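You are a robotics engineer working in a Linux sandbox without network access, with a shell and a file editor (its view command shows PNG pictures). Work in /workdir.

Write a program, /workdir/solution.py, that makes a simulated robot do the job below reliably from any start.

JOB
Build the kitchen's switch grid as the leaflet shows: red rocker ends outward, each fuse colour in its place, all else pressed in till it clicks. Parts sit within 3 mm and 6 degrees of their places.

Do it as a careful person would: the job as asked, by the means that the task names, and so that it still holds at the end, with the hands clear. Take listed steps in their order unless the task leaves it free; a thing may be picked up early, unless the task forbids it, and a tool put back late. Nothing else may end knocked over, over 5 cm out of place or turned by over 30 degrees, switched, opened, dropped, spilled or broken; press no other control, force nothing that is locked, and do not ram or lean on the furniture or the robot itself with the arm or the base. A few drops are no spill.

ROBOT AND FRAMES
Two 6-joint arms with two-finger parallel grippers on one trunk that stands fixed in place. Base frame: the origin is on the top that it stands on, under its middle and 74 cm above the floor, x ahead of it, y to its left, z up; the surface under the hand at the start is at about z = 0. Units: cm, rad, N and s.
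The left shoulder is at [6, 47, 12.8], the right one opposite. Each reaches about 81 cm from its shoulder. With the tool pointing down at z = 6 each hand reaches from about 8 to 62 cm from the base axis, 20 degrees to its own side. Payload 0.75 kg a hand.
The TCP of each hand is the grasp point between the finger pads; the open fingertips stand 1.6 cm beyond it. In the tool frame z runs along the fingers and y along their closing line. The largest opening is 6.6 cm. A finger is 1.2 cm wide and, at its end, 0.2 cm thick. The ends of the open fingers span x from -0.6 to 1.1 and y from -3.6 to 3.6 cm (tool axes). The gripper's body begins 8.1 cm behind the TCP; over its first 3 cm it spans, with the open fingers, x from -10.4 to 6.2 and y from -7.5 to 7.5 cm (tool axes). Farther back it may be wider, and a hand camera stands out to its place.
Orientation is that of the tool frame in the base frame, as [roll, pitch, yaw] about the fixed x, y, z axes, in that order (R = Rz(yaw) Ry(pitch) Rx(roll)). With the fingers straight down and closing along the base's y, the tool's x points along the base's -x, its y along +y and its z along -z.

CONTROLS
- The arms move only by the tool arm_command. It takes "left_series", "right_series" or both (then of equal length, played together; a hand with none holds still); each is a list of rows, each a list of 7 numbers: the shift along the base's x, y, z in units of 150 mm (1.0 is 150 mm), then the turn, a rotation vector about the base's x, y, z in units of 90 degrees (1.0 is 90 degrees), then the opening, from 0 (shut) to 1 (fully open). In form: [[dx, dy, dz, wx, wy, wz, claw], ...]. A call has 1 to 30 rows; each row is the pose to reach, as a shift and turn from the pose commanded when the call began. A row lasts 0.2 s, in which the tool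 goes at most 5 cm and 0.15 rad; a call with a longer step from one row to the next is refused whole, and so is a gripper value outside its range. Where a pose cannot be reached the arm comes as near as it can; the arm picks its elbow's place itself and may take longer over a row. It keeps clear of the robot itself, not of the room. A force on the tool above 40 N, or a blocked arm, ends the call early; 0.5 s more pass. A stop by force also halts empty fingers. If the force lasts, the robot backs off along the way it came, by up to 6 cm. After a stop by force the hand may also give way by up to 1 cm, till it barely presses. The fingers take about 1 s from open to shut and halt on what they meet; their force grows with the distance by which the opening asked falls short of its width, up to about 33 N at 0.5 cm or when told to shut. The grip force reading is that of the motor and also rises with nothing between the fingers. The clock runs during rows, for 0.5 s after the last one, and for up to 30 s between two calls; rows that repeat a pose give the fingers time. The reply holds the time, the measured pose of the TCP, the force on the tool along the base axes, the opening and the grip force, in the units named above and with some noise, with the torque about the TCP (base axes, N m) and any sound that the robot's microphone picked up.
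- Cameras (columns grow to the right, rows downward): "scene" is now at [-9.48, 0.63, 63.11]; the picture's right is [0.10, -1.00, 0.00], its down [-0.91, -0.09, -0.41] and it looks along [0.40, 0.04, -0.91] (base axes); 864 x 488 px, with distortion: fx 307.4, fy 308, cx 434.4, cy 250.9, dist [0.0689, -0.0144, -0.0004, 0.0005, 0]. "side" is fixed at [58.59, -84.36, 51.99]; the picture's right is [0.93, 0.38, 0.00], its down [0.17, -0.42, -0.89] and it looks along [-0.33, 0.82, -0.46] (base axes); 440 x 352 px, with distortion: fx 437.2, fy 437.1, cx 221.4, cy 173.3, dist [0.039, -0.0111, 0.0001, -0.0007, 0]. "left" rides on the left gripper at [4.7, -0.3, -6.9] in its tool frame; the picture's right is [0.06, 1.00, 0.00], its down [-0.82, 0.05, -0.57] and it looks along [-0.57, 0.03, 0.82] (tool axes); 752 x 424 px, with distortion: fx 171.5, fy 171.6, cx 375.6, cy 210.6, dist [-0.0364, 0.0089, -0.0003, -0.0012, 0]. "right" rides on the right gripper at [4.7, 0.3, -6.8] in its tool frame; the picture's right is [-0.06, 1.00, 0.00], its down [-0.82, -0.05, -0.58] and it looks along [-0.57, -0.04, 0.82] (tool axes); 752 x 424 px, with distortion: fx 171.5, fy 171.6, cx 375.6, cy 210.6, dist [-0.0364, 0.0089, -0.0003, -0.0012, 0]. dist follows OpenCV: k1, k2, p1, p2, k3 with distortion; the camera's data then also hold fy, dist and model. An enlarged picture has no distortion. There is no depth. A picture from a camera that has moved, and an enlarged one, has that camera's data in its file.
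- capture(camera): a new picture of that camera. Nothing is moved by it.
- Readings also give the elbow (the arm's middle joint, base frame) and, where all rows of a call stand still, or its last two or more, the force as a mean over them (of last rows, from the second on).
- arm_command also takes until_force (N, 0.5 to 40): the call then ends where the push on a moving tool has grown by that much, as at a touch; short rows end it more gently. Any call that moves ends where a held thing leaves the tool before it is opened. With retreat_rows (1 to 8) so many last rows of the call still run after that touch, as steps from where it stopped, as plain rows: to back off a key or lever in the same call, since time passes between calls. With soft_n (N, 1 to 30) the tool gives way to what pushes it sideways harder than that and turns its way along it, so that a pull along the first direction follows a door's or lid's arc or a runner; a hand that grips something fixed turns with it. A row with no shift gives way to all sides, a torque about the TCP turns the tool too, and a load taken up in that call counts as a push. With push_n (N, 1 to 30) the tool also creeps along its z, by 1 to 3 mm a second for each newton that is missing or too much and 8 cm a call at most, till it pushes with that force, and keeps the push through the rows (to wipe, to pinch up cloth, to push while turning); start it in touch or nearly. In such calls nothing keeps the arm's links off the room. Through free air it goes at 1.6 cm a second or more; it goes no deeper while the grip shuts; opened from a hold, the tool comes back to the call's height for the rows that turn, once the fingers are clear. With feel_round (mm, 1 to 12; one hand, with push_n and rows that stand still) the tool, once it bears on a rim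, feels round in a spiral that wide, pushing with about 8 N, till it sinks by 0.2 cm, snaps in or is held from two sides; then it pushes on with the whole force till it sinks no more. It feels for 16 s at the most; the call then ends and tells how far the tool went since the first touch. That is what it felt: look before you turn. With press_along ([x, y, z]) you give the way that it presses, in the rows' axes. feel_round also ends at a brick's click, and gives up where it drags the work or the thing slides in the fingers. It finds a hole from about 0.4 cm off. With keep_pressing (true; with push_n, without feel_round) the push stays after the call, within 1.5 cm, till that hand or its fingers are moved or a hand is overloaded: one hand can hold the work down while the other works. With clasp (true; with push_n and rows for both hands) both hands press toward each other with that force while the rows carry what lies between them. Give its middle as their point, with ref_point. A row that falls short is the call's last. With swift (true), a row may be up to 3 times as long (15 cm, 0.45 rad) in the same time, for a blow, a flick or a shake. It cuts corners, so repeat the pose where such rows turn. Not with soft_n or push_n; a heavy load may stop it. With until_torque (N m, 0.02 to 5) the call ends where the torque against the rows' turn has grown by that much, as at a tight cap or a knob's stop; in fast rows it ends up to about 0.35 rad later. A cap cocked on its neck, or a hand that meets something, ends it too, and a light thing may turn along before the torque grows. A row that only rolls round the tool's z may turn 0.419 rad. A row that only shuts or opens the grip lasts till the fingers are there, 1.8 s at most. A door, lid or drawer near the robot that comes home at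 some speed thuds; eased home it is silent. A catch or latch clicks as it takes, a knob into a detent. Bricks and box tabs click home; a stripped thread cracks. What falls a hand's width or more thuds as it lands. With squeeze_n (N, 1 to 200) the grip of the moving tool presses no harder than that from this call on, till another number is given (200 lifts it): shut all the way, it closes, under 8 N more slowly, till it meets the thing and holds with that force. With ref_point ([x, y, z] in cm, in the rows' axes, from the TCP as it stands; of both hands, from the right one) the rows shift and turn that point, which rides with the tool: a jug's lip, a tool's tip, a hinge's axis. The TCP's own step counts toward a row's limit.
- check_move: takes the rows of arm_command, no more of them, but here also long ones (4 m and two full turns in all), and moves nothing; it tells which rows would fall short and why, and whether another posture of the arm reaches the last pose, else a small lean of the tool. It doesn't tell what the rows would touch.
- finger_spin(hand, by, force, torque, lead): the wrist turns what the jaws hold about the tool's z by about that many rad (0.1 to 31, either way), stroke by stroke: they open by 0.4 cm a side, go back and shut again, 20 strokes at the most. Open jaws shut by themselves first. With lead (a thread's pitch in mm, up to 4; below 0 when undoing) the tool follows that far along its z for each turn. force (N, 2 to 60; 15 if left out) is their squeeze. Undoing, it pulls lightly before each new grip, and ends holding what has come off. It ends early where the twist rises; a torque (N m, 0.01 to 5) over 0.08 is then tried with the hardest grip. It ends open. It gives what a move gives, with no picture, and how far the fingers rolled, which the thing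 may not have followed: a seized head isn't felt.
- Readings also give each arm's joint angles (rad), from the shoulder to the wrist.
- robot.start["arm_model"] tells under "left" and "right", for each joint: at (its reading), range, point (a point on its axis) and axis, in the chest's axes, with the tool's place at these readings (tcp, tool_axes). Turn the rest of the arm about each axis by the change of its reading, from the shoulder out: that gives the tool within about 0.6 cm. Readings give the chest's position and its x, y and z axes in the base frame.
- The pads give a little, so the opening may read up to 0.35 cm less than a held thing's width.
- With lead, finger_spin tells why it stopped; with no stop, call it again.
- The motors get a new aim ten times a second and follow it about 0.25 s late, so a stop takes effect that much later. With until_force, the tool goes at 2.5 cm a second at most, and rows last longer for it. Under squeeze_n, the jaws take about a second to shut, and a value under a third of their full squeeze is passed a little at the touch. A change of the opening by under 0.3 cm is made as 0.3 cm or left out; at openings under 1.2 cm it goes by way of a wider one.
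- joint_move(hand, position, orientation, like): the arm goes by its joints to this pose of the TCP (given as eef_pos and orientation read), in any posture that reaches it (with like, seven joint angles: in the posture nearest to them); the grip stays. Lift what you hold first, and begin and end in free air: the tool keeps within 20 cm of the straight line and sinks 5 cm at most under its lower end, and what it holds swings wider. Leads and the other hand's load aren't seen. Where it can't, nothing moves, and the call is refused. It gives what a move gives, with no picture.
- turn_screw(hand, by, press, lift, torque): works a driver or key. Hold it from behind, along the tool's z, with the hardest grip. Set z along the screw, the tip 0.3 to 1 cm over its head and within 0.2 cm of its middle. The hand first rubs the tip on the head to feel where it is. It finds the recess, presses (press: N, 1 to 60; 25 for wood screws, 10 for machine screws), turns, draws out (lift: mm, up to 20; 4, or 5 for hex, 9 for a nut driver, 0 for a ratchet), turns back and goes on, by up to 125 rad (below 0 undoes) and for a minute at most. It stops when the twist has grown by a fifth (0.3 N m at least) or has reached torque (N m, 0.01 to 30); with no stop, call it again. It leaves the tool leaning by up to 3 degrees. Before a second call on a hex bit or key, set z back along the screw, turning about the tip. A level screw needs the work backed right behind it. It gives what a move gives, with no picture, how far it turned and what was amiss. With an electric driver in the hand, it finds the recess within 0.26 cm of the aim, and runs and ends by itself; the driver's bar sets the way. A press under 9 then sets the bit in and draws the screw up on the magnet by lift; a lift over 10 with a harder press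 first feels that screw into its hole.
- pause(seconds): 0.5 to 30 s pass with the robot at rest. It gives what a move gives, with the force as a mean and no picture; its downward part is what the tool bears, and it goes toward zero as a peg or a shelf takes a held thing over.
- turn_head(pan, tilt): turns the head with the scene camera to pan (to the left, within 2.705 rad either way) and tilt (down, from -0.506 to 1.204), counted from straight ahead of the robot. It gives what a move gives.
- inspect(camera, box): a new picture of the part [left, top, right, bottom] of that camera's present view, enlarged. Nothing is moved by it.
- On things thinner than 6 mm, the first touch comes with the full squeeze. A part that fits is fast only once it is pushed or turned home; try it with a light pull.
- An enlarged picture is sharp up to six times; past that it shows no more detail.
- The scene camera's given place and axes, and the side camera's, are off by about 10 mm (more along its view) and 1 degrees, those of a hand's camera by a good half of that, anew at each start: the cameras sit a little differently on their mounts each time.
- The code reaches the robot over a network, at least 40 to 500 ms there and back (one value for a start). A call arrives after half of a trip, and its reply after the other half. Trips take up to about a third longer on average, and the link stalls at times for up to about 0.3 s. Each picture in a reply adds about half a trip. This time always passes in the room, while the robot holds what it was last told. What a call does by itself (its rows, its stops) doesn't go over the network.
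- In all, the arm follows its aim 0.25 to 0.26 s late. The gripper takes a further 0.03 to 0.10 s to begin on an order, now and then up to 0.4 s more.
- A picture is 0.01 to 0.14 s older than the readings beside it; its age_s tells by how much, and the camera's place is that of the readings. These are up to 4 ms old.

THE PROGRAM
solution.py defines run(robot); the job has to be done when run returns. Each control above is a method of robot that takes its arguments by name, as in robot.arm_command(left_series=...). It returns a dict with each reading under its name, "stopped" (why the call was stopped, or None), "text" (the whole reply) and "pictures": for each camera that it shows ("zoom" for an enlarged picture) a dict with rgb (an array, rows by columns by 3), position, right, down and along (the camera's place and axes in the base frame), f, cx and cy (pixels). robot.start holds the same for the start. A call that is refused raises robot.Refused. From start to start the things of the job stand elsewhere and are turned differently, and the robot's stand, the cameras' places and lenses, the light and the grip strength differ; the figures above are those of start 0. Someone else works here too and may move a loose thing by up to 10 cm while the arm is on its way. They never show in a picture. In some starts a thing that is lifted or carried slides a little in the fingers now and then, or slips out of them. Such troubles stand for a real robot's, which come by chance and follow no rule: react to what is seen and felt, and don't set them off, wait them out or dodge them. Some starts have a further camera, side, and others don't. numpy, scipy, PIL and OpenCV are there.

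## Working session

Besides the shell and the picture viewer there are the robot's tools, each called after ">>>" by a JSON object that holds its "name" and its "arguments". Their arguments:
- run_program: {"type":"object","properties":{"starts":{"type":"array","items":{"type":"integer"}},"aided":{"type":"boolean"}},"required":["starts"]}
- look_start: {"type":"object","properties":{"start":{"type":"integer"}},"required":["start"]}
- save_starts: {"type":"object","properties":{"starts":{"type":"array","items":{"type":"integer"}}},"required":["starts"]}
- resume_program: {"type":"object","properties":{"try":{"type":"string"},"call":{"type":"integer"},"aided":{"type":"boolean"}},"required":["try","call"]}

Start 0 reads:
time_s: 0.0
left_eef_pos: [34.44, 7.3, 21.82]
left_orientation: [3.123, -0.014, 3.135]
left_ft_force: [-0.1, 0.5, 0.3]
left_moment: [0.04, -0.03, 0.0]
left_grip_width: 6.6
left_gripper_force: 0.1
left_joint angles: [0.949, 0.51, 0.0, 0.871, 0.002, 1.787, 0.941]
left_elbow: [17.59, 30.9, 36.11]
right_eef_pos: [31.75, -15.3, 22.03]
right_orientation: [-3.129, -0.014, -3.135]
right_ft_force: [0.3, 0.1, -0.1]
right_moment: [-0.02, -0.04, -0.01]
right_grip_width: 6.6
right_gripper_force: 0.0
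right_joint angles: [0.887, 0.18, 0.0, 1.367, 0.003, 1.614, 0.88]
right_elbow: [13.09, -38.29, 41.28]
chest position: [-0.01, -0.01, 12.79]
chest axes: [[1.0, -0.0002, 0.0], [0.0002, 1.0, 0.0], [0.0, 0.0, 1.0]]
head pan, tilt: [0.098, 1.154]
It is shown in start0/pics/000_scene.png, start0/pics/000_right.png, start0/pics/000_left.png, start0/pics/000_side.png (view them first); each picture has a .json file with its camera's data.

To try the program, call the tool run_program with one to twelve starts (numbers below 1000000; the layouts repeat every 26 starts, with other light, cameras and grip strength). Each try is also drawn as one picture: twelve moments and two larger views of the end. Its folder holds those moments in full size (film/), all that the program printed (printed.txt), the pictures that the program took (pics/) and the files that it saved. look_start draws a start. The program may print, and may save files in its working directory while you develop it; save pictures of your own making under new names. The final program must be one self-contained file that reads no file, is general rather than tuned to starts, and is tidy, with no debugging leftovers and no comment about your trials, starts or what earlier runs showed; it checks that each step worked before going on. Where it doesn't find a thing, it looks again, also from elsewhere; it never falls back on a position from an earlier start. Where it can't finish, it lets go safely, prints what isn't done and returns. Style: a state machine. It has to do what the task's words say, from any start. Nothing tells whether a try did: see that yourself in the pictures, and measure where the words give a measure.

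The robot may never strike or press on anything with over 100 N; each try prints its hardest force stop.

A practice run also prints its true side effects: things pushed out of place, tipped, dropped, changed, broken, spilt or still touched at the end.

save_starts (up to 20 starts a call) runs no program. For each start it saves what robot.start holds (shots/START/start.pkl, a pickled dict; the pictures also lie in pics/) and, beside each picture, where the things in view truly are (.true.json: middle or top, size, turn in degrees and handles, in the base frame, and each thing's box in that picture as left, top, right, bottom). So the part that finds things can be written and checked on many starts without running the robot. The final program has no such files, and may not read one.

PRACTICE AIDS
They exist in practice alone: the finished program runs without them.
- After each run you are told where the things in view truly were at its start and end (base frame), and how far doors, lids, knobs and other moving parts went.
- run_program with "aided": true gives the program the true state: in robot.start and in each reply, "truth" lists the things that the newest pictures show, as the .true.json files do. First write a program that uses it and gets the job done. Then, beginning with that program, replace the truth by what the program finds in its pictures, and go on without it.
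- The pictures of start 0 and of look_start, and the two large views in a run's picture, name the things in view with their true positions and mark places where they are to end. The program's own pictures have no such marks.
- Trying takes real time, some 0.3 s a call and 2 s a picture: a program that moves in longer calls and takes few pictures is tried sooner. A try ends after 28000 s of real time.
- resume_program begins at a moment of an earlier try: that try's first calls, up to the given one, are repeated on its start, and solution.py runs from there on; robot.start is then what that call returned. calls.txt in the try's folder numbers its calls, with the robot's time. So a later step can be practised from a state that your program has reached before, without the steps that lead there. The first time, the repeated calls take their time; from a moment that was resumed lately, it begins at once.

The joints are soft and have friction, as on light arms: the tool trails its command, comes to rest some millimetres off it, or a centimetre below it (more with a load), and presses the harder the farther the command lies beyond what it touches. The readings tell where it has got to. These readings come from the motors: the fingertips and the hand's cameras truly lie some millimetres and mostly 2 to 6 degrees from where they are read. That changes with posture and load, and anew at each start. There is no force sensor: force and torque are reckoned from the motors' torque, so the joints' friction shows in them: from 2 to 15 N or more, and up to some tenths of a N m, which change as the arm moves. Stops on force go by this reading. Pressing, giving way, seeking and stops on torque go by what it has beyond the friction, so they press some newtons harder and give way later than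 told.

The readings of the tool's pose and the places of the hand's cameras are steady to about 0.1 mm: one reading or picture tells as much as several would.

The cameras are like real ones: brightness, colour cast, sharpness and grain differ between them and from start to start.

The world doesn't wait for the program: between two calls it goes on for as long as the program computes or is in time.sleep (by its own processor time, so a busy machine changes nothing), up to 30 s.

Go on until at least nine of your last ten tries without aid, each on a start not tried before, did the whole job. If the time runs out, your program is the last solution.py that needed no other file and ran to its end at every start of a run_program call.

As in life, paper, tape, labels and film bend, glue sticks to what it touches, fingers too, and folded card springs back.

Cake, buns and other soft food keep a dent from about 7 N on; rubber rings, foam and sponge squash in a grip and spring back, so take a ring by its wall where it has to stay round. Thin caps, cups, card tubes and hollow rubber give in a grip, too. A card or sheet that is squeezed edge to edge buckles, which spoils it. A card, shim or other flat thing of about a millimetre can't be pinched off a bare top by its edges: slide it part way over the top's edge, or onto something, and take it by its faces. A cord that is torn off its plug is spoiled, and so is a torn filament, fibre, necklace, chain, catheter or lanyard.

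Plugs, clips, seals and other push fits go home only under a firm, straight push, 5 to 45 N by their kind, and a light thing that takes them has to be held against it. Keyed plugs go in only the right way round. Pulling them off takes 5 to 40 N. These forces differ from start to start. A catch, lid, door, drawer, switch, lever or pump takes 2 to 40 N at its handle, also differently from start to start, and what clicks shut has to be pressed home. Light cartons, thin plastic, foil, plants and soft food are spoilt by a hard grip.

```bash
cd /workdir; ls -laR . | head -50; nproc; free -g; python3 -c "import numpy, scipy, cv2, PIL; print(numpy.__version__, scipy.__version__, cv2.__version__, PIL.__version__)"
```

```text
.:
total 16
drwxr-xr-x  4 agent agent 4096 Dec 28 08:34 .
drwxr-xr-x 22 root  root  4096 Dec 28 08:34 ..
drwxr-xr-x  2 agent agent 4096 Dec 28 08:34 pics
drwxr-xr-x  3 agent agent 4096 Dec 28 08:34 start0

./pics:
total 8
drwxr-xr-x 2 agent agent 4096 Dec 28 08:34 .
drwxr-xr-x 4 agent agent 4096 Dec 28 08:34 ..

./start0:
total 12
drwxr-xr-x 3 agent agent 4096 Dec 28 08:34 .
drwxr-xr-x 4 agent agent 4096 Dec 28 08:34 ..
drwxr-xr-x 2 agent agent 4096 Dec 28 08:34 pics

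./start0/pics:
total 1728
drwxr-xr-x 2 agent agent   4096 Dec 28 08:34 .
drwxr-xr-x 3 agent agent   4096 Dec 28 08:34 ..
-rw-r--r-- 1 agent agent    273 Jan  1  1970 000_left.json
-rw-r--r-- 1 agent agent 399566 Jan  1  1970 000_left.png
-rw-r--r-- 1 agent agent    276 Jan  1  1970 000_right.json
-rw-r--r-- 1 agent agent 522057 Jan  1  1970 000_right.png
-rw-r--r-- 1 agent agent    273 Jan  1  1970 000_scene.json
-rw-r--r-- 1 agent agent 556931 Jan  1  1970 000_scene.png
-rw-r--r-- 1 agent agent    271 Jan  1  1970 000_side.json
-rw-r--r-- 1 agent agent 261567 Jan  1  1970 000_side.png
2
               total        used        free      shared  buff/cache   available
Mem:               3           0           3           0           0           3
Swap:              0           0           0
2.3.5 1.16.1 4.12.0 12.3.0
```

View /workdir/start0/pics/000_scene.png

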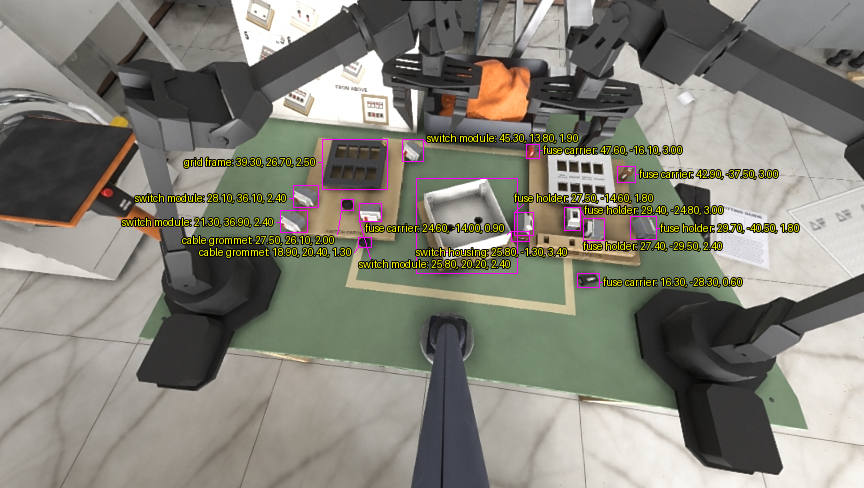

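View /workdir/start0/pics/000_right.png

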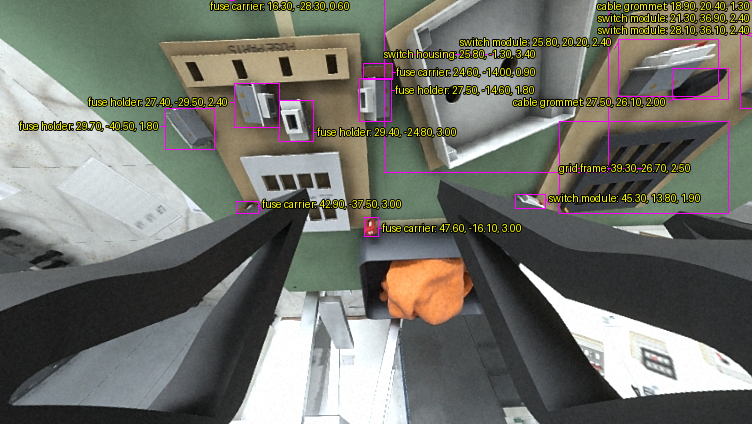

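View /workdir/start0/pics/000_left.png

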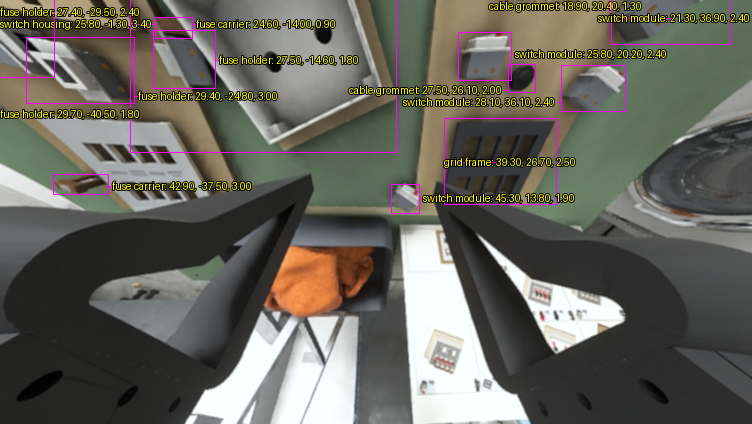

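View /workdir/start0/pics/000_side.png

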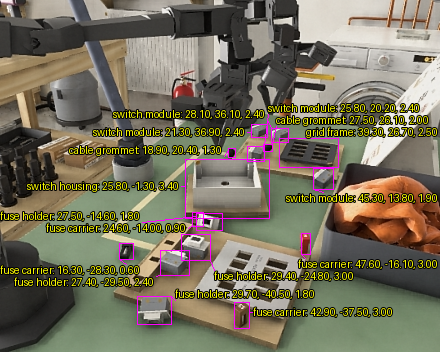

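>>> {"name": "save_starts", "arguments": {"starts": [0,1,2,3,4,5,6,7,8,9,10,11,12]}}

```text
shots/0: start.pkl, pics/000_scene.true.json, pics/000_right.true.json, pics/000_left.true.json, pics/000_side.true.json
shots/1: start.pkl, pics/000_scene.true.json, pics/000_right.true.json, pics/000_left.true.json, pics/000_side.true.json
shots/2: start.pkl, pics/000_scene.true.json, pics/000_right.true.json, pics/000_left.true.json, pics/000_side.true.json
shots/3: start.pkl, pics/000_scene.true.json, pics/000_right.true.json, pics/000_left.true.json, pics/000_side.true.json
shots/4: start.pkl, pics/000_scene.true.json, pics/000_right.true.json, pics/000_left.true.json, pics/000_side.true.json
shots/5: start.pkl, pics/000_scene.true.json, pics/000_right.true.json, pics/000_left.true.json, pics/000_side.true.json
shots/6: start.pkl, pics/000_scene.true.json, pics/000_right.true.json, pics/000_left.true.json, pics/000_side.true.json
shots/7: start.pkl, pics/000_scene.true.json, pics/000_right.true.json, pics/000_left.true.json, pics/000_side.true.json
shots/8: start.pkl, pics/000_scene.true.json, pics/000_right.true.json, pics/000_left.true.json, pics/000_side.true.json
shots/9: start.pkl, pics/000_scene.true.json, pics/000_right.true.json, pics/000_left.true.json, pics/000_side.true.json
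shots/10: start.pkl, pics/000_scene.true.json, pics/000_right.true.json, pics/000_left.true.json, pics/000_side.true.json
shots/11: start.pkl, pics/000_scene.true.json, pics/000_right.true.json, pics/000_left.true.json, pics/000_side.true.json
shots/12: start.pkl, pics/000_scene.true.json, pics/000_right.true.json, pics/000_left.true.json, pics/000_side.true.json
```

```bash
cd /workdir; cat start0/pics/*.json; ls -R shots | head -40
```

```text
{"position": [29.85, 6.99, 28.7], "right": [-0.0517, 0.9985, 0.0209], "down": [0.8255, 0.0309, 0.5636], "along": [0.5621, 0.0464, -0.8258], "f": 171.5, "cx": 375.6, "cy": 210.6, "fy": 171.6, "dist": [-0.0364, 0.0089, -0.0003, -0.0012, 0], "model": "radial", "age_s": 0.038}{"position": [27.19, -14.94, 29.0], "right": [0.0536, 0.9985, -0.0128], "down": [0.8247, -0.037, 0.5643], "along": [0.5629, -0.0408, -0.8255], "f": 171.5, "cx": 375.6, "cy": 210.6, "fy": 171.6, "dist": [-0.0364, 0.0089, -0.0003, -0.0012, 0], "model": "radial", "age_s": 0.029}{"position": [-9.48, 0.63, 63.11], "right": [0.0968, -0.9953, 0.0], "down": [-0.9099, -0.0885, -0.4053], "along": [0.4034, 0.0392, -0.9142], "f": 307.4, "cx": 434.4, "cy": 250.9, "fy": 308.0, "dist": [0.0689, -0.0144, -0.0004, 0.0005, 0], "model": "radial", "age_s": 0.046}{"position": [58.59, -84.36, 51.99], "right": [0.927, 0.375, 0.0], "down": [0.1716, -0.4243, -0.8891], "along": [-0.3334, 0.8243, -0.4576], "f": 437.2, "cx": 221.4, "cy": 173.3, "fy": 437.1, "dist": [0.039, -0.0111, 0.0001, -0.0007, 0], "model": "radial", "age_s": 0.051}shots:
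0
1
10
11
12
2
3
4
5
6
7
8
9

shots/0:
pics
start.pkl

shots/0/pics:
000_left.json
000_left.png
000_left.true.json
000_right.json
000_right.png
000_right.true.json
000_scene.json
000_scene.png
000_scene.true.json
000_side.json
000_side.png
000_side.true.json

shots/1:
pics
start.pkl

shots/1/pics:
000_left.json
000_left.png
```

>>> {"name": "save_starts", "arguments": {"starts": [13,14,15,16,17,18,19,20,21,22,23,24,25]}}

```text
shots/13: start.pkl, pics/000_scene.true.json, pics/000_right.true.json, pics/000_left.true.json, pics/000_side.true.json
shots/14: start.pkl, pics/000_scene.true.json, pics/000_right.true.json, pics/000_left.true.json, pics/000_side.true.json
shots/15: start.pkl, pics/000_scene.true.json, pics/000_right.true.json, pics/000_left.true.json, pics/000_side.true.json
shots/16: start.pkl, pics/000_scene.true.json, pics/000_right.true.json, pics/000_left.true.json, pics/000_side.true.json
shots/17: start.pkl, pics/000_scene.true.json, pics/000_right.true.json, pics/000_left.true.json, pics/000_side.true.json
shots/18: start.pkl, pics/000_scene.true.json, pics/000_right.true.json, pics/000_left.true.json, pics/000_side.true.json
shots/19: start.pkl, pics/000_scene.true.json, pics/000_right.true.json, pics/000_left.true.json, pics/000_side.true.json
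shots/20: start.pkl, pics/000_scene.true.json, pics/000_right.true.json, pics/000_left.true.json, pics/000_side.true.json
shots/21: start.pkl, pics/000_scene.true.json, pics/000_right.true.json, pics/000_left.true.json, pics/000_side.true.json
shots/22: start.pkl, pics/000_scene.true.json, pics/000_right.true.json, pics/000_left.true.json, pics/000_side.true.json
shots/23: start.pkl, pics/000_scene.true.json, pics/000_right.true.json, pics/000_left.true.json, pics/000_side.true.json
shots/24: start.pkl, pics/000_scene.true.json, pics/000_right.true.json, pics/000_left.true.json, pics/000_side.true.json
shots/25: start.pkl, pics/000_scene.true.json, pics/000_right.true.json, pics/000_left.true.json, pics/000_side.true.json
```

```bash
cd /workdir; cat shots/0/pics/000_scene.true.json; echo; python3 -c "
import pickle
s=pickle.load(open('shots/0/start.pkl','rb'))
for k,v in s.items():
    if k=='pictures':
        for c,p in v.items(): print(c,{a:(b if a!='rgb' else b.shape) for a,b in p.items()})
    else: print(k,':',v)
"
```

```text
{"time_s": 0.0, "things": [{"name": "switch housing", "centre": [25.8, -1.3, 3.4], "size": [18.0, 18.0, 6.7], "yaw": 114.0, "tilt": 0, "foot_top_z": [0.0, 6.7], "box": [416, 178, 517, 273]}, {"name": "fuse carrier", "centre": [42.9, -37.5, 3.0], "size": [1.4, 2.0, 3.6], "yaw": 156.0, "tilt": 0, "foot_top_z": [1.2, 4.8], "box": [617, 166, 635, 182]}, {"name": "fuse carrier", "centre": [47.6, -16.1, 3.0], "size": [1.4, 2.0, 3.6], "yaw": 25.0, "tilt": 0, "foot_top_z": [1.2, 4.8], "box": [526, 144, 539, 158]}, {"name": "fuse carrier", "centre": [24.6, -14.0, 0.9], "size": [1.4, 2.0, 3.6], "yaw": -180.0, "tilt": 86, "foot_top_z": [-0.2, 2.1], "box": [511, 231, 529, 241]}, {"name": "fuse carrier", "centre": [16.3, -28.3, 0.6], "size": [1.4, 2.0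, 3.6], "yaw": -70.0, "tilt": 86, "foot_top_z": [-0.2, 1.5], "box": [577, 273, 599, 287]}, {"name": "cable grommet", "centre": [27.5, 26.1, 2.0], "size": [2.6, 2.6, 1.5], "yaw": -87.0, "tilt": 0, "foot_top_z": [1.2, 2.7], "box": [341, 199, 353, 210]}, {"name": "cable grommet", "centre": [18.9, 20.4, 1.3], "size": [2.6, 2.6, 1.5], "yaw": -88.0, "tilt": 90, "foot_top_z": [-0.3, 2.8], "box": [358, 237, 371, 247]}, {"name": "grid frame", "centre": [39.3, 26.7, 2.5], "size": [13.9, 13.9, 0.8], "yaw": -86.0, "tilt": 0, "foot_top_z": [2.1, 2.9], "box": [322, 139, 387, 189]}, {"name": "switch module", "centre": [28.1, 36.1, 2.4], "size": [2.5, 4.6, 3.9], "yaw": -21.0, "tilt": 86, "foot_top_z": [1.0, 3.8], "box": [293, 185, 318, 207]}, {"name": "fuse holder", "centre": [27.5, -14.6, 1.8], "size": [2.5, 4.6, 3.6], "yaw": 90.0, "tilt": 57, "foot_top_z": [-0.2, 3.8], "box": [514, 212, 533, 235]}, {"name": "switch module", "centre": [45.3, 13.8, 1.9], "size": [2.5, 4.6, 3.9], "yaw": -98.0, "tilt": 84, "foot_top_z": [-0.3, 4.0], "box": [402, 139, 423, 161]}, {"name": "fuse holder", "centre": [29.4, -24.8, 3.0], "size": [2.5, 4.6, 3.6], "yaw": -90.0, "tilt": 0, "foot_top_z": [1.2, 4.8], "box": [564, 207, 580, 230]}, {"name": "switch module", "centre": [21.3, 36.9, 2.4], "size": [2.5, 4.6, 3.9], "yaw": -25.0, "tilt": 86, "foot_top_z": [1.0, 3.8], "box": [280, 210, 307, 232]}, {"name": "fuse holder", "centre": [27.4, -29.5, 2.4], "size": [2.5, 4.6, 3.6], "yaw": -96.0, "tilt": 86, "foot_top_z": [1.0, 3.8], "box": [583, 218, 604, 240]}, {"name": "switch module", "centre": [25.8, 20.2, 2.4], "size": [2.5, 4.6, 3.9], "yaw": 5.0, "tilt": 86, "foot_top_z": [1.0, 3.8], "box": [359, 203, 381, 221]}, {"name": "fuse holder", "centre": [29.7, -40.5, 1.8], "size": [2.5, 4.6, 3.6], "yaw": -90.0, "tilt":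 112, "foot_top_z": [-0.3, 3.9], "box": [630, 216, 656, 239]}]}
stopped : None
text : time_s: 0.0
left_eef_pos: [34.44, 7.3, 21.82]
left_orientation: [3.123, -0.014, 3.135]
left_ft_force: [-0.1, 0.5, 0.3]
left_moment: [0.04, -0.03, 0.0]
left_grip_width: 6.6
left_gripper_force: 0.1
left_joint angles: [0.949, 0.51, 0.0, 0.871, 0.002, 1.787, 0.941]
left_elbow: [17.59, 30.9, 36.11]
right_eef_pos: [31.75, -15.3, 22.03]
right_orientation: [-3.129, -0.014, -3.135]
right_ft_force: [0.3, 0.1, -0.1]
right_moment: [-0.02, -0.04, -0.01]
right_grip_width: 6.6
right_gripper_force: 0.0
right_joint angles: [0.887, 0.18, 0.0, 1.367, 0.003, 1.614, 0.88]
right_elbow: [13.09, -38.29, 41.28]
chest position: [-0.01, -0.01, 12.79]
chest axes: [[1.0, -0.0002, 0.0], [0.0002, 1.0, 0.0], [0.0, 0.0, 1.0]]
head pan, tilt: [0.098, 1.154]
time_s : 0.0
left_eef_pos : [34.44, 7.3, 21.82]
left_orientation : [3.123, -0.014, 3.135]
left_ft_force : [-0.1, 0.5, 0.3]
left_moment : [0.04, -0.03, 0.0]
left_grip_width : 6.6
left_gripper_force : 0.1
left_joint angles : [0.949, 0.51, 0.0, 0.871, 0.002, 1.787, 0.941]
left_elbow : [17.59, 30.9, 36.11]
right_eef_pos : [31.75, -15.3, 22.03]
right_orientation : [-3.129, -0.014, -3.135]
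right_ft_force : [0.3, 0.1, -0.1]
right_moment : [-0.02, -0.04, -0.01]
right_grip_width : 6.6
right_gripper_force : 0.0
right_joint angles : [0.887, 0.18, 0.0, 1.367, 0.003, 1.614, 0.88]
right_elbow : [13.09, -38.29, 41.28]
chest position : [-0.01, -0.01, 12.79]
chest axes : [[1.0, -0.0002, 0.0], [0.0002, 1.0, 0.0], [0.0, 0.0, 1.0]]
head pan, tilt : [0.098, 1.154]
scene {'position': array([-9.48,  0.63, 63.11]), 'right': array([ 0.0968, -0.9953,  0.    ]), 'down': array([-0.9099, -0.0885, -0.4053]), 'along': array([ 0.4034,  0.0392, -0.9142]), 'f': 307.4, 'cx': 434.4, 'cy': 250.9, 'fy': 308.0, 'dist': array([ 0.0689, -0.0144, -0.0004,  0.0005,  0.    ]), 'model': 'radial', 'age_s': 0.046, 'rgb': (488, 864, 3)}
right {'position': array([ 27.19, -14.94,  29.  ]), 'right': array([ 0.0536,  0.9985, -0.0128]), 'down': array([ 0.8247, -0.037 ,  0.5643]), 'along': array([ 0.5629, -0.0408, -0.8255]), 'f': 171.5, 'cx': 375.6, 'cy': 210.6, 'fy': 171.6, 'dist': array([-0.0364,  0.0089, -0.0003, -0.0012,  0.    ]), 'model': 'radial', 'age_s': 0.029, 'rgb': (424, 752, 3)}
left {'position': array([29.85,  6.99, 28.7 ]), 'right': array([-0.0517,  0.9985,  0.0209]), 'down': array([0.8255, 0.0309, 0.5636]), 'along': array([ 0.5621,  0.0464, -0.8258]), 'f': 171.5, 'cx': 375.6, 'cy': 210.6, 'fy': 171.6, 'dist': array([-0.0364,  0.0089, -0.0003, -0.0012,  0.    ]), 'model': 'radial', 'age_s': 0.038, 'rgb': (424, 752, 3)}
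side {'position': array([ 58.59, -84.36,  51.99]), 'right': array([0.927, 0.375, 0.   ]), 'down': array([ 0.1716, -0.4243, -0.8891]), 'along': array([-0.3334,  0.8243, -0.4576]), 'f': 437.2, 'cx': 221.4, 'cy': 173.3, 'fy': 437.1, 'dist': array([ 0.039 , -0.0111,  0.0001, -0.0007,  0.    ]), 'model': 'radial', 'age_s': 0.051, 'rgb': (352, 440, 3)}
arm_model : {'left': {'at': [0.94876, 0.50964, 0.0, 0.8704, 0.00122, 1.78634, 0.94073], 'range': [[-3.05433, 3.05433], [-1.81514, 1.22173], [0.0, 0.0], [0.03491, 3.10669], [-3.05433, 3.05433], [-1.8326, 2.19911], [-3.05433, 3.05433]], 'point': [[6.0, 47.0, -4.8], [6.0, 47.0, 0.0], [6.0, 47.0, 0.0], [17.56, 30.88, 23.29], [29.0, 14.92, 27.08], [34.72, 6.94, 28.98], [34.56, 7.15, 18.51]], 'axis': [[0.0, 0.0, -1.0], [0.8127, 0.5827, 0.0], [0.0, 0.0, 0.0], [0.8127, 0.5827, 0.0], [-0.5721, 0.798, -0.1897], [0.8128, 0.5825, -0.0012], [0.0153, -0.0194, 0.9997]], 'slides': [False, False, False, False, False, False, False], 'tcp': [34.42, 7.33, 9.01], 'tool_axes': [[-0.9999, 0.0074, 0.0147], [0.0077, 0.9998, 0.0193], [-0.0145, 0.0194, -0.9997]]}, 'right': {'at': [0.8868, 0.17959, 0.0, 1.36589, 0.00279, 1.61513, 0.87965], 'range': [[-3.05433, 3.05433], [-1.81514, 1.22173], [0.0, 0.0], [0.03491, 3.10669], [-3.05433, 3.05433], [-1.8326, 2.19911], [-3.05433, 3.05433]], 'point': [[6.0, -47.0, -4.8], [6.0, -47.0, 0.0], [6.0, -47.0, 0.0], [13.09, -38.3, 28.46], [25.72, -22.81, 28.96], [32.04, -15.06, 29.21], [31.89, -15.2, 18.74]], 'axis': [[0.0, 0.0, 1.0], [-0.775, 0.6319, 0.0], [0.0, 0.0, 0.0], [-0.775, 0.6319, 0.0], [0.6317, 0.7748, 0.0253], [-0.7751, 0.6319, 0.0028], [-0.0142, -0.013, -0.9998]], 'slides': [False, False, False, False, False, False, False], 'tcp': [31.77, -15.32, 9.24], 'tool_axes': [[-0.9999, -0.0064, 0.0135], [-0.0065, 0.9999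, -0.0129], [-0.0134, -0.013, -0.9998]]}}
```

```bash
cd /workdir; cat > mont.py <<'E'
import sys, cv2, numpy as np
def mont(files, out, cols=2, scale=1.0):
    ims=[cv2.imread(f) if isinstance(f,str) else f for f in files]
    ims=[cv2.resize(i,None,fx=scale,fy=scale,interpolation=cv2.INTER_AREA if scale<1 else cv2.INTER_CUBIC) for i in ims]
    h=max(i.shape[0] for i in ims); w=max(i.shape[1] for i in ims)
    rows=(len(ims)+cols-1)//cols
    M=np.zeros((rows*h,cols*w,3),np.uint8)
    for k,i in enumerate(ims):
        M[k//cols*h:k//cols*h+i.shape[0],k%cols*w:k%cols*w+i.shape[1]]=i
    cv2.imwrite(out,M)
if __name__=='__main__':
    mont(sys.argv[4:],sys.argv[1],int(sys.argv[2]),float(sys.argv[3]))
E
mkdir -p v; python3 mont.py v/a.png 2 1 shots/{1,2,3,4,5,6}/pics/000_scene.png
python3 - <<'E'
import json
for s in range(26):
    T=json.load(open(f'/workdir/shots/{s}/pics/000_scene.true.json'))['things']
    import collections
    print(s,dict(collections.Counter(t['name'] for t in T)))
E
```

```text
0 {'switch housing': 1, 'fuse carrier': 4, 'cable grommet': 2, 'grid frame': 1, 'switch module': 4, 'fuse holder': 4}
1 {'switch housing': 1, 'fuse carrier': 4, 'cable grommet': 2, 'grid frame': 1, 'switch module': 4, 'fuse holder': 4}
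2 {'switch housing': 1, 'fuse carrier': 4, 'cable grommet': 2, 'grid frame': 1, 'switch module': 4, 'fuse holder': 4}
3 {'switch housing': 1, 'fuse carrier': 4, 'cable grommet': 2, 'grid frame': 1, 'switch module': 4, 'fuse holder': 4}
4 {'switch housing': 1, 'fuse carrier': 4, 'cable grommet': 2, 'grid frame': 1, 'switch module': 4, 'fuse holder': 4}
5 {'switch housing': 1, 'fuse carrier': 4, 'cable grommet': 2, 'grid frame': 1, 'switch module': 4, 'fuse holder': 4}
6 {'switch housing': 1, 'fuse carrier': 4, 'cable grommet': 2, 'grid frame': 1, 'switch module': 4, 'fuse holder': 4}
7 {'switch housing': 1, 'fuse carrier': 4, 'cable grommet': 2, 'grid frame': 1, 'switch module': 4, 'fuse holder': 4}
8 {'switch housing': 1, 'fuse carrier': 4, 'cable grommet': 2, 'grid frame': 1, 'switch module': 4, 'fuse holder': 4}
9 {'switch housing': 1, 'fuse carrier': 4, 'cable grommet': 2, 'grid frame': 1, 'switch module': 4, 'fuse holder': 4}
10 {'switch housing': 1, 'fuse carrier': 4, 'cable grommet': 2, 'grid frame': 1, 'switch module': 4, 'fuse holder': 4}
11 {'switch housing': 1, 'fuse carrier': 4, 'cable grommet': 2, 'grid frame': 1, 'switch module': 4, 'fuse holder': 4}
12 {'switch housing': 1, 'fuse carrier': 4, 'cable grommet': 2, 'grid frame': 1, 'switch module': 4, 'fuse holder': 4}
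13 {'switch housing': 1, 'fuse carrier': 4, 'cable grommet': 2, 'grid frame': 1, 'switch module': 4, 'fuse holder': 4}
14 {'switch housing': 1, 'fuse carrier': 4, 'cable grommet': 2, 'grid frame': 1, 'switch module': 4, 'fuse holder': 4}
15 {'switch housing': 1, 'fuse carrier': 4, 'cable grommet': 2, 'grid frame': 1, 'switch module': 4, 'fuse holder': 4}
16 {'switch housing': 1, 'fuse carrier': 4, 'cable grommet': 2, 'grid frame': 1, 'switch module': 4, 'fuse holder': 4}
17 {'switch housing': 1, 'fuse carrier': 4, 'cable grommet': 2, 'grid frame': 1, 'switch module': 4, 'fuse holder': 4}
18 {'switch housing': 1, 'fuse carrier': 4, 'cable grommet': 2, 'grid frame': 1, 'switch module': 4, 'fuse holder': 4}
19 {'switch housing': 1, 'fuse carrier': 4, 'cable grommet': 2, 'grid frame': 1, 'switch module': 4, 'fuse holder': 4}
20 {'switch housing': 1, 'fuse carrier': 4, 'cable grommet': 2, 'grid frame': 1, 'switch module': 4, 'fuse holder': 4}
21 {'switch housing': 1, 'fuse carrier': 4, 'cable grommet': 2, 'grid frame': 1, 'switch module': 4, 'fuse holder': 4}
22 {'switch housing': 1, 'fuse carrier': 4, 'cable grommet': 2, 'grid frame': 1, 'switch module': 4, 'fuse holder': 4}
23 {'switch housing': 1, 'fuse carrier': 4, 'cable grommet': 2, 'grid frame': 1, 'switch module': 4, 'fuse holder': 4}
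24 {'switch housing': 1, 'fuse carrier': 4, 'cable grommet': 2, 'grid frame': 1, 'switch module': 4, 'fuse holder': 4}
25 {'switch housing': 1, 'fuse carrier': 4, 'cable grommet': 2, 'grid frame': 1, 'switch module': 4, 'fuse holder': 4}
```

View /workdir/v/a.png

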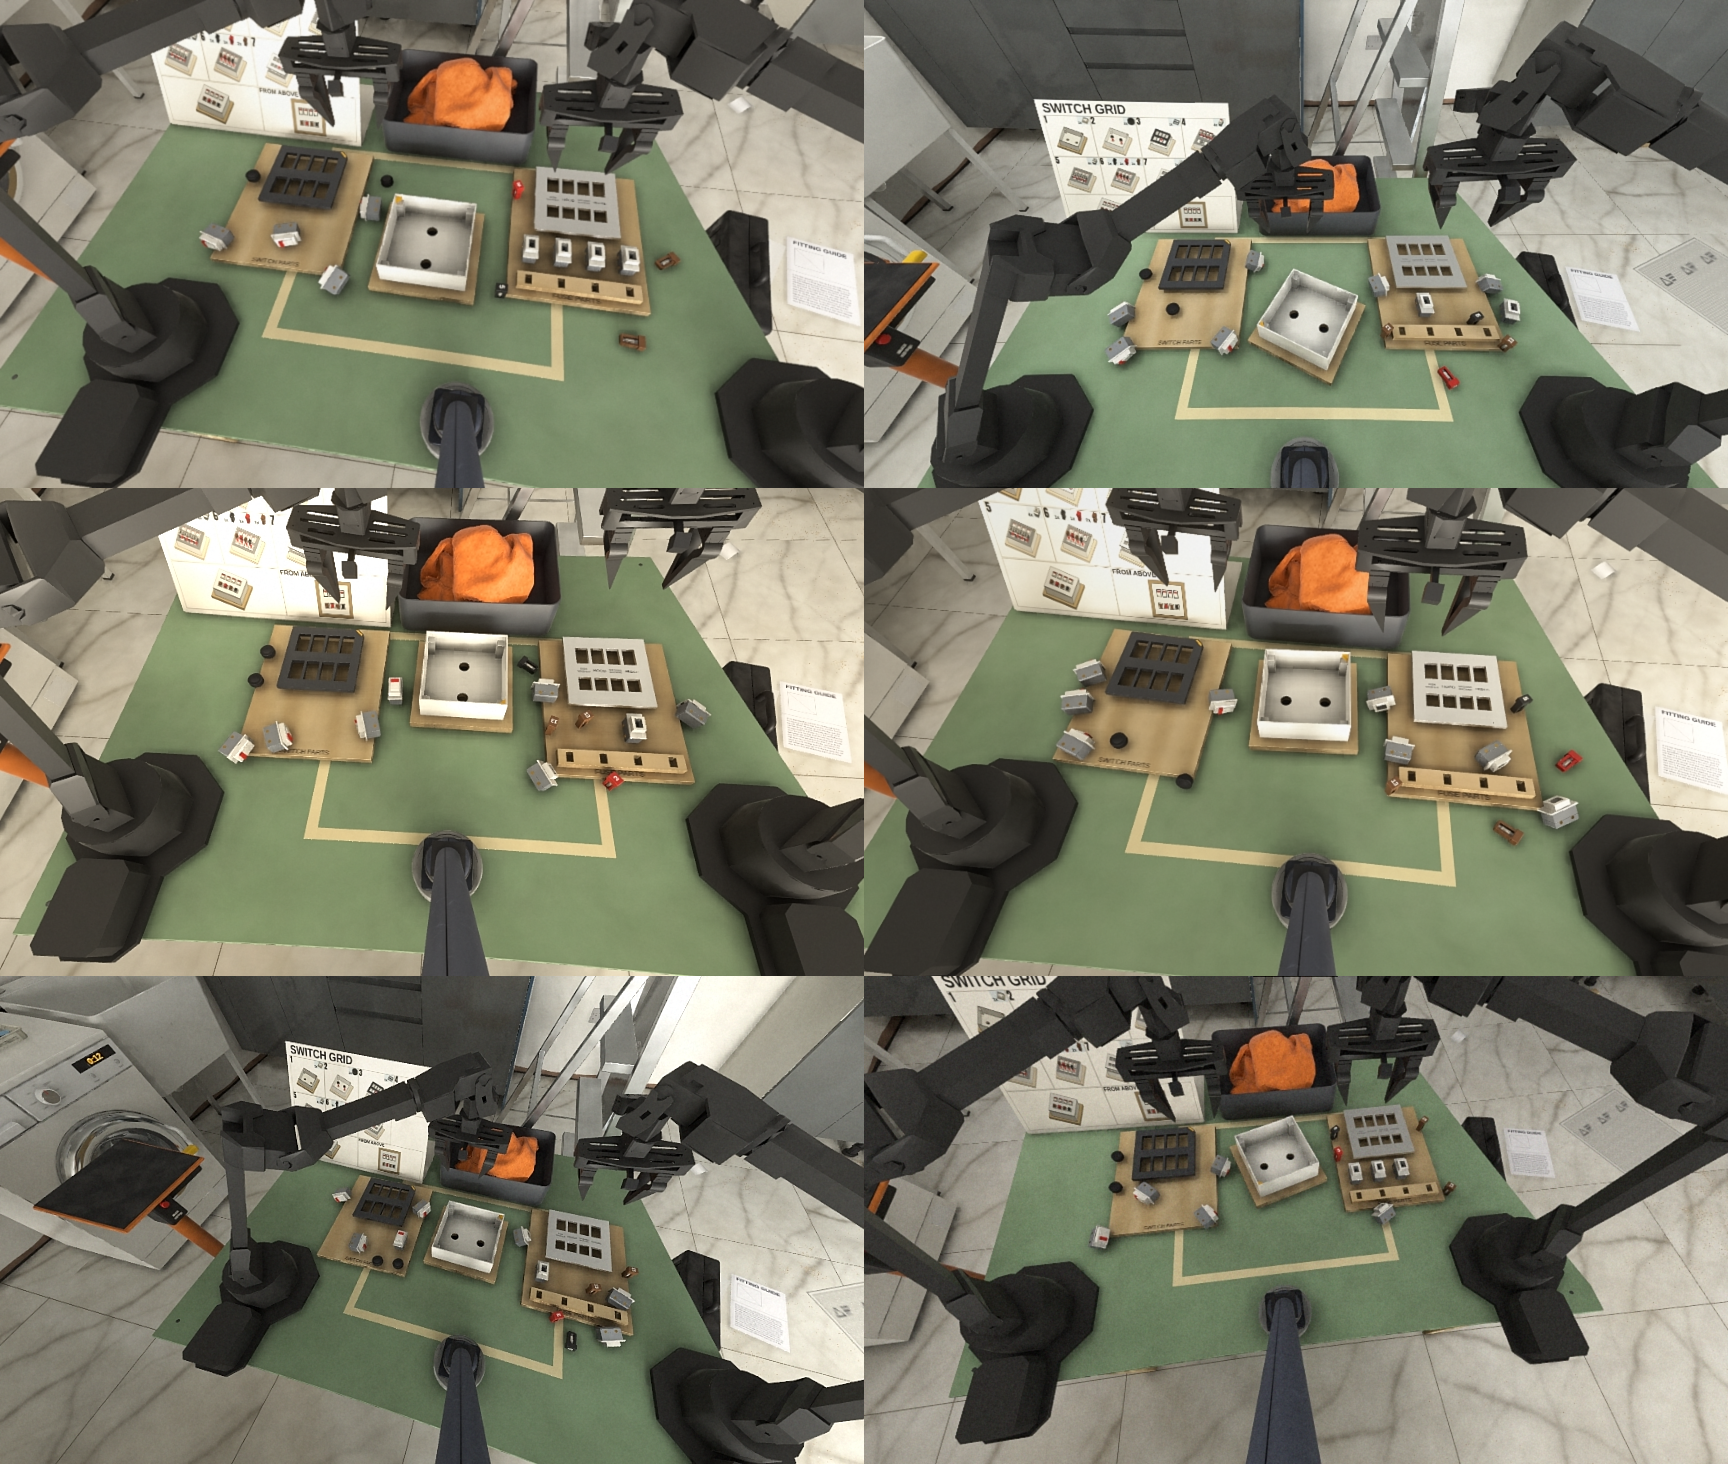

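```bash
cd /workdir; cat > solution.py <<'E'
import numpy as np, os, sys
def run(robot):
    print(os.getcwd(), sys.path, os.listdir('.'))
    print([m for m in dir(robot) if not m.startswith('_')])
    try:
        print(os.listdir('/workdir'))
    except Exception as e: print(e)
    n=12
    L=[[-(k+1)/n*14/15,(k+1)/n*22/15,(k+1)/n*8/15,0,0,0,1] for k in range(n)]
    R=[[-(k+1)/n*10/15,-(k+1)/n*18/15,(k+1)/n*8/15,0,0,0,1] for k in range(n)]
    r=robot.arm_command(left_series=L,right_series=R)
    print(r['text'], list(r['pictures']))
    r=robot.turn_head(pan=0.3,tilt=0.6)
    print(r['text'], list(r['pictures']))
    r=robot.capture(camera='scene')
    p=r['pictures']['scene']
    def proj(P):
        d=np.array(P)-p['position']; z=d@p['along']
        return p['cx']+p['f']*(d@p['right'])/z, p['cy']+p['f']*(d@p['down'])/z
    u,v=proj([62,28,14])
    r=robot.inspect(camera='scene',box=[int(u-110),int(v-80),int(u+110),int(v+80)])
    print(r['text']); z=r['pictures']['zoom']; print({a:(b if a!='rgb' else b.shape) for a,b in z.items()})
    for du in (-50,50):
        for dv in (-35,35):
            r=robot.inspect(camera='scene',box=[int(u+du-60),int(v+dv-45),int(u+du+60),int(v+dv+45)])
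    r=robot.turn_head(pan=0,tilt=1.0)
    r=robot.capture(camera='scene'); p=r['pictures']['scene']
    for P in ([26,-1,3],[39,26,2],[25,28,2],[40,-28,2],[25,-28,2]):
        u,v=proj(P)
        r=robot.inspect(camera='scene',box=[int(u-60),int(v-50),int(u+60),int(v+50)])
        z=r['pictures']['zoom']; print({a:(b if a!='rgb' else b.shape) for a,b in z.items()})
    print(r.get('truth'))
E
```

```text
(no output)
```

>>> {"name": "run_program", "arguments": {"starts": [0], "aided": true}}

```text
start 0: the program ran to its end; ended at 9 s after 15 calls; force stops 0; side effects: none; picture: runs/003_start0/film.png
truly, at the start (base frame, cm): switch housing middle [25.8, -1.3, 3.4], turned 114.0 degrees; fuse carrier middle [42.9, -37.5, 3.0], turned 156.0 degrees; fuse carrier middle [47.6, -16.1, 3.0], turned 25.0 degrees; fuse carrier middle [24.6, -14.0, 0.9], turned -180.0 degrees; fuse carrier middle [16.3, -28.3, 0.6], turned -70.0 degrees; cable grommet middle [27.5, 26.1, 2.0], turned -87.0 degrees; cable grommet middle [18.9, 20.4, 1.3], turned -88.0 degrees; grid frame middle [39.3, 26.7, 2.5], turned -86.0 degrees; switch module middle [28.1, 36.1, 2.4], turned -21.0 degrees; fuse holder middle [27.5, -14.6, 1.8], turned 90.0 degrees; switch module middle [45.3, 13.8, 1.9], turned -98.0 degrees; fuse holder middle [29.4, -24.8, 3.0], turned -90.0 degrees; switch module middle [21.3, 36.9, 2.4], turned -25.0 degrees; fuse holder middle [27.4, -29.5, 2.4], turned -96.0 degrees; switch module middle [25.8, 20.2, 2.4], turned 5.0 degrees; fuse holder middle [29.7, -40.5, 1.8], turned -90.0 degrees
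truly, at the end (base frame, cm): switch housing middle [25.8, -1.3, 3.4], turned 114.0 degrees; fuse carrier middle [42.9, -37.5, 3.0], turned 156.0 degrees; fuse carrier middle [47.6, -16.1, 3.0], turned 25.0 degrees; fuse carrier middle [24.6, -14.0, 0.9], turned -180.0 degrees; fuse carrier middle [16.3, -28.3, 0.6], turned -70.0 degrees; cable grommet middle [27.5, 26.1, 2.0], turned -87.0 degrees; cable grommet middle [18.9, 20.4, 1.3], turned -88.0 degrees; grid frame middle [39.3, 26.7, 2.5], turned -86.0 degrees; switch module middle [28.1, 36.1, 2.4], turned -21.0 degrees; fuse holder middle [27.5, -14.6, 1.8], turned 90.0 degrees; switch module middle [45.3, 13.8, 1.9], turned -98.0 degrees; fuse holder middle [29.4, -24.8, 3.0], turned -90.0 degrees; switch module middle [21.3, 36.9, 2.4], turned -25.0 degrees; fuse holder middle [27.4, -29.5, 2.4], turned -96.0 degrees; switch module middle [25.8, 20.2, 2.4], turned 5.0 degrees; fuse holder middle [29.7, -40.5, 1.8], turned -90.0 degrees
2.000e-04, -8.418e-01]), 'f': 1506.5, 'cx': -96.3, 'cy': 378.6, 'age_s': 0.033, 'rgb': (486, 864, 3)}
{'position': array([-8.22,  0.  , 64.21]), 'right': array([ 4.e-04, -1.e+00,  0.e+00]), 'down': array([-8.418e-01, -3.000e-04, -5.398e-01]), 'along': array([ 5.398e-01,  2.000e-04, -8.418e-01]), 'f': 1506.5, 'cx': -153.2, 'cy': 126.3, 'age_s': 0.026, 'rgb': (486, 864, 3)}
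[{'name': 'switch housing', 'centre': [25.8, -1.3, 3.4], 'size': [18.0, 18.0, 6.7], 'yaw': 114.0, 'tilt': 0, 'foot_top_z': [0.0, 6.7]}, {'name': 'fuse carrier', 'centre': [42.9, -37.5, 3.0], 'size': [1.4, 2.0, 3.6], 'yaw': 156.0, 'tilt': 0, 'foot_top_z': [1.2, 4.8]}, {'name': 'fuse carrier', 'centre': [47.6, -16.1, 3.0], 'size': [1.4, 2.0, 3.6], 'yaw': 25.0, 'tilt': 0, 'foot_top_z': [1.2, 4.8]}, {'name': 'fuse carrier', 'centre': [24.6, -14.0, 0.9], 'size': [1.4, 2.0, 3.6], 'yaw': -180.0, 'tilt': 86, 'foot_top_z': [-0.2, 2.1]}, {'name': 'fuse carrier', 'centre': [16.3, -28.3, 0.6], 'size': [1.4, 2.0, 3.6], 'yaw': -70.0, 'tilt': 86, 'foot_top_z': [-0.2, 1.5]}, {'name': 'cable grommet', 'centre': [27.5, 26.1, 2.0], 'size': [2.6, 2.6, 1.5], 'yaw': -87.0, 'tilt': 0, 'foot_top_z': [1.2, 2.7]}, {'name': 'cable grommet', 'centre': [18.9, 20.4, 1.3], 'size': [2.6, 2.6, 1.5], 'yaw': -88.0, 'tilt': 90, 'foot_top_z': [-0.3, 2.8]}, {'name': 'grid frame', 'centre': [39.3, 26.7, 2.5], 'size': [13.9, 13.9, 0.8], 'yaw': -86.0, 'tilt': 0, 'foot_top_z': [2.1, 2.9]}, {'name': 'switch module', 'centre': [28.1, 36.1, 2.4], 'size': [2.5, 4.6, 3.9], 'yaw': -21.0, 'tilt': 86, 'foot_top_z': [1.0, 3.8]}, {'name': 'fuse holder', 'centre': [27.5, -14.6, 1.8], 'size': [2.5, 4.6, 3.6], 'yaw': 90.0, 'tilt': 57, 'foot_top_z': [-0.2, 3.8]}, {'name': 'switch module', 'centre': [45.3, 13.8, 1.9], 'size': [2.5, 4.6, 3.9], 'yaw': -98.0, 'tilt': 84, 'foot_top_z': [-0.3, 4.0]}, {'name': 'fuse holder', 'centre': [29.4, -24.8, 3.0], 'size': [2.5, 4.6, 3.6], 'yaw': -90.0, 'tilt': 0, 'foot_top_z': [1.2, 4.8]}, {'name': 'switch module', 'centre': [21.3, 36.9, 2.4], 'size': [2.5, 4.6, 3.9], 'yaw': -25.0, 'tilt': 86, 'foot_top_z': [1.0, 3.8]}, {'name': 'fuse holder', 'centre': [27.4, -29.5, 2.4], 'size': [2.5, 4.6,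 3.6], 'yaw': -96.0, 'tilt': 86, 'foot_top_z': [1.0, 3.8]}, {'name': 'switch module', 'centre': [25.8, 20.2, 2.4], 'size': [2.5, 4.6, 3.9], 'yaw': 5.0, 'tilt': 86, 'foot_top_z': [1.0, 3.8]}, {'name': 'fuse holder', 'centre': [29.7, -40.5, 1.8], 'size': [2.5, 4.6, 3.6], 'yaw': -90.0, 'tilt': 112, 'foot_top_z': [-0.3, 3.9]}]
```

```bash
cd /workdir; ls -R runs/003_start0; cut -c1-400 runs/003_start0/printed.txt | head -90; cat runs/003_start0/calls.txt
```

```text
runs/003_start0:
calls.txt
film
film.png
pics
printed.txt
solution.py

runs/003_start0/film:
00_0s.png
01_0s.png
02_5s.png
03_5s.png
04_5s.png
05_5s.png
06_8s.png
07_8s.png
08_8s.png
09_8s.png
10_9s.png
11_9s.png

runs/003_start0/pics:
000_left.json
000_left.png
000_right.json
000_right.png
000_scene.json
000_scene.png
000_side.json
000_side.png
003_scene.json
003_scene.png
004_zoom.json
004_zoom.png
005_zoom.json
005_zoom.png
006_zoom.json
006_zoom.png
007_zoom.json
007_zoom.png
008_zoom.json
008_zoom.png
010_scene.json
010_scene.png
011_zoom.json
011_zoom.png
012_zoom.json
012_zoom.png
013_zoom.json
013_zoom.png
014_zoom.json
014_zoom.png
015_zoom.json
015_zoom.png
['Refused', 'start']
['shots', 'solution.py', 'v', 'mont.py', 'pics', 'start0', 'runs']
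time_s: 3.0
left_eef_pos: [20.44, 29.07, 30.47]
left_orientation: [3.133, -0.007, 3.133]
left_ft_force: [1.3, -2.8, 3.0]
left_moment: [-0.08, 0.01, 0.03]
left_grip_width: 6.6
left_gripper_force: 0.0
left_joint angles: [0.892, -0.386, 0.0, 1.7, 0.0, 1.84, 0.883]
left_elbow: [2.39, 51.48, 42.82]
right_eef_pos: [21.91, -33.01, 30.65]
right_orientation: [-3.14, -0.005, -3.135]
right_ft_force: [1.0, 1.7, 2.9]
right_moment: [0.02, -0.04, -0.06]
right_grip_width: 6.6
right_gripper_force: 0.1
right_joint angles: [0.717, -0.447, 0.0, 1.742, 0.002, 1.852, 0.71]
right_elbow: [0.31, -51.99, 42.39]
left joints allow a turn about the tool's z of: [3.84, -2.094]
right joints allow a turn about the tool's z of: [2.269, -3.665]
chest position: [-0.01, -0.01, 12.79]
chest axes: [[1.0, 0.0, 0.0], [0.0, 1.0, 0.0], [0.0, 0.0, 1.0]]
head pan, tilt: [0.098, 1.154] []
time_s: 4.6
left_eef_pos: [20.41, 29.12, 30.45]
left_orientation: [3.131, -0.007, 3.133]
left_ft_force: [1.4, -2.5, 3.8]
left_moment: [-0.04, 0.02, 0.07]
left_grip_width: 6.6
left_gripper_force: 0.0
left_joint angles: [0.892, -0.387, 0.0, 1.702, 0.0, 1.84, 0.883]
left_elbow: [2.29, 51.51, 42.81]
right_eef_pos: [21.88, -33.05, 30.64]
right_orientation: [-3.14, -0.005, -3.135]
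right_ft_force: [0.9, 3.0, 2.3]
right_moment: [0.01, -0.04, -0.09]
right_grip_width: 6.6
right_gripper_force: 0.0
right_joint angles: [0.717, -0.447, 0.0, 1.742, 0.002, 1.854, 0.71]
right_elbow: [0.31, -51.99, 42.39]
chest position: [-0.01, -0.01, 12.79]
chest axes: [[1.0, 0.0, 0.0], [0.0, 1.0, 0.0], [0.0, 0.0, 1.0]]
head pan, tilt: [0.298, 0.6] []
3.06 times; it has an f, cx and cy of its own
{'position': array([-6.36,  2.96, 67.83]), 'right': array([ 0.2942, -0.9558,  0.    ]), 'down': array([-0.5402, -0.1663, -0.8249]), 'along': array([ 0.7884,  0.2427, -0.5652]), 'f': 940.4, 'cx': 472.1, 'cy': 209.6, 'age_s': 0.045, 'rgb': (486, 864, 3)}
{'position': array([-8.22,  0.  , 64.21]), 'right': array([ 4.e-04, -1.e+00,  0.e+00]), 'down': array([-8.418e-01, -3.000e-04, -5.398e-01]), 'along': array([ 5.398e-01,  2.000e-04, -8.418e-01]), 'f': 1501.7, 'cx': 414.5, 'cy': 155.3, 'age_s': 0.055, 'rgb': (486, 864, 3)}
{'position': array([-8.22,  0.  , 64.21]), 'right': array([ 4.e-04, -1.e+00,  0.e+00]), 'down': array([-8.418e-01, -3.000e-04, -5.398e-01]), 'along': array([ 5.398e-01,  2.000e-04, -8.418e-01]), 'f': 1505.3, 'cx': 930.9, 'cy': 363.9, 'age_s': 0.047, 'rgb': (486, 864, 3)}
{'position': array([-8.22,  0.  , 64.21]), 'right': array([ 4.e-04, -1.e+00,  0.e+00]), 'down': array([-8.418e-01, -3.000e-04, -5.398e-01]), 'along': array([ 5.398e-01,  2.000e-04, -8.418e-01]), 'f': 1505.3, 'cx': 1021.3, 'cy': 126.1, 'age_s': 0.03, 'rgb': (486, 864, 3)}
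{'position': array([-8.22,  0.  , 64.21]), 'right': array([ 4.e-04, -1.e+00,  0.e+00]), 'down': array([-8.418e-01, -3.000e-04, -5.398e-01]), 'along': array([ 5.398e-01,  2.000e-04, -8.418e-01]), 'f': 1506.5, 'cx': -96.3, 'cy': 378.6, 'age_s': 0.033, 'rgb': (486, 864, 3)}
{'position': array([-8.22,  0.  , 64.21]), 'right': array([ 4.e-04, -1.e+00,  0.e+00]), 'down': array([-8.418e-01, -3.000e-04, -5.398e-01]), 'along': array([ 5.398e-01,  2.000e-04, -8.418e-01]), 'f': 1506.5, 'cx': -153.2, 'cy': 126.3, 'age_s': 0.026, 'rgb': (486, 864, 3)}
[{'name': 'switch housing', 'centre': [25.8, -1.3, 3.4], 'size': [18.0, 18.0, 6.7], 'yaw': 114.0, 'tilt': 0, 'foot_top_z': [0.0, 6.7]}, {'name': 'fuse carrier', 'centre': [42.9, -37.5, 3.0], 'size': [1.4, 2.0, 3.6], 'yaw': 156.0, 'tilt': 0, 'foot_top_z': [1.2, 4.8]}, {'name': 'fuse carrier', 'centre': [47.6, -16.1, 3.0], 'size': [1.4, 2.0, 3.6], 'yaw': 25.0, 'tilt': 0, 'foot_top_z': [1.2, 4.8]}, {
1 3.0 s arm_command
2 4.6 s turn_head
3 4.8 s capture
4 5.0 s inspect
5 5.3 s inspect
6 5.5 s inspect
7 5.8 s inspect
8 6.1 s inspect
9 7.6 s turn_head
10 7.8 s capture
11 8.1 s inspect
12 8.3 s inspect
13 8.6 s inspect
14 8.8 s inspect
15 9.1 s inspect
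```

```bash
cd /workdir; P=runs/003_start0/pics; python3 mont.py v/a.png 2 1 $P/003_scene.png $P/00{4,5,6,7,8}_zoom.png; python3 mont.py v/b.png 2 1 $P/010_scene.png $P/01{1,2,3,4,5}_zoom.png
```

```text
(no output)
```

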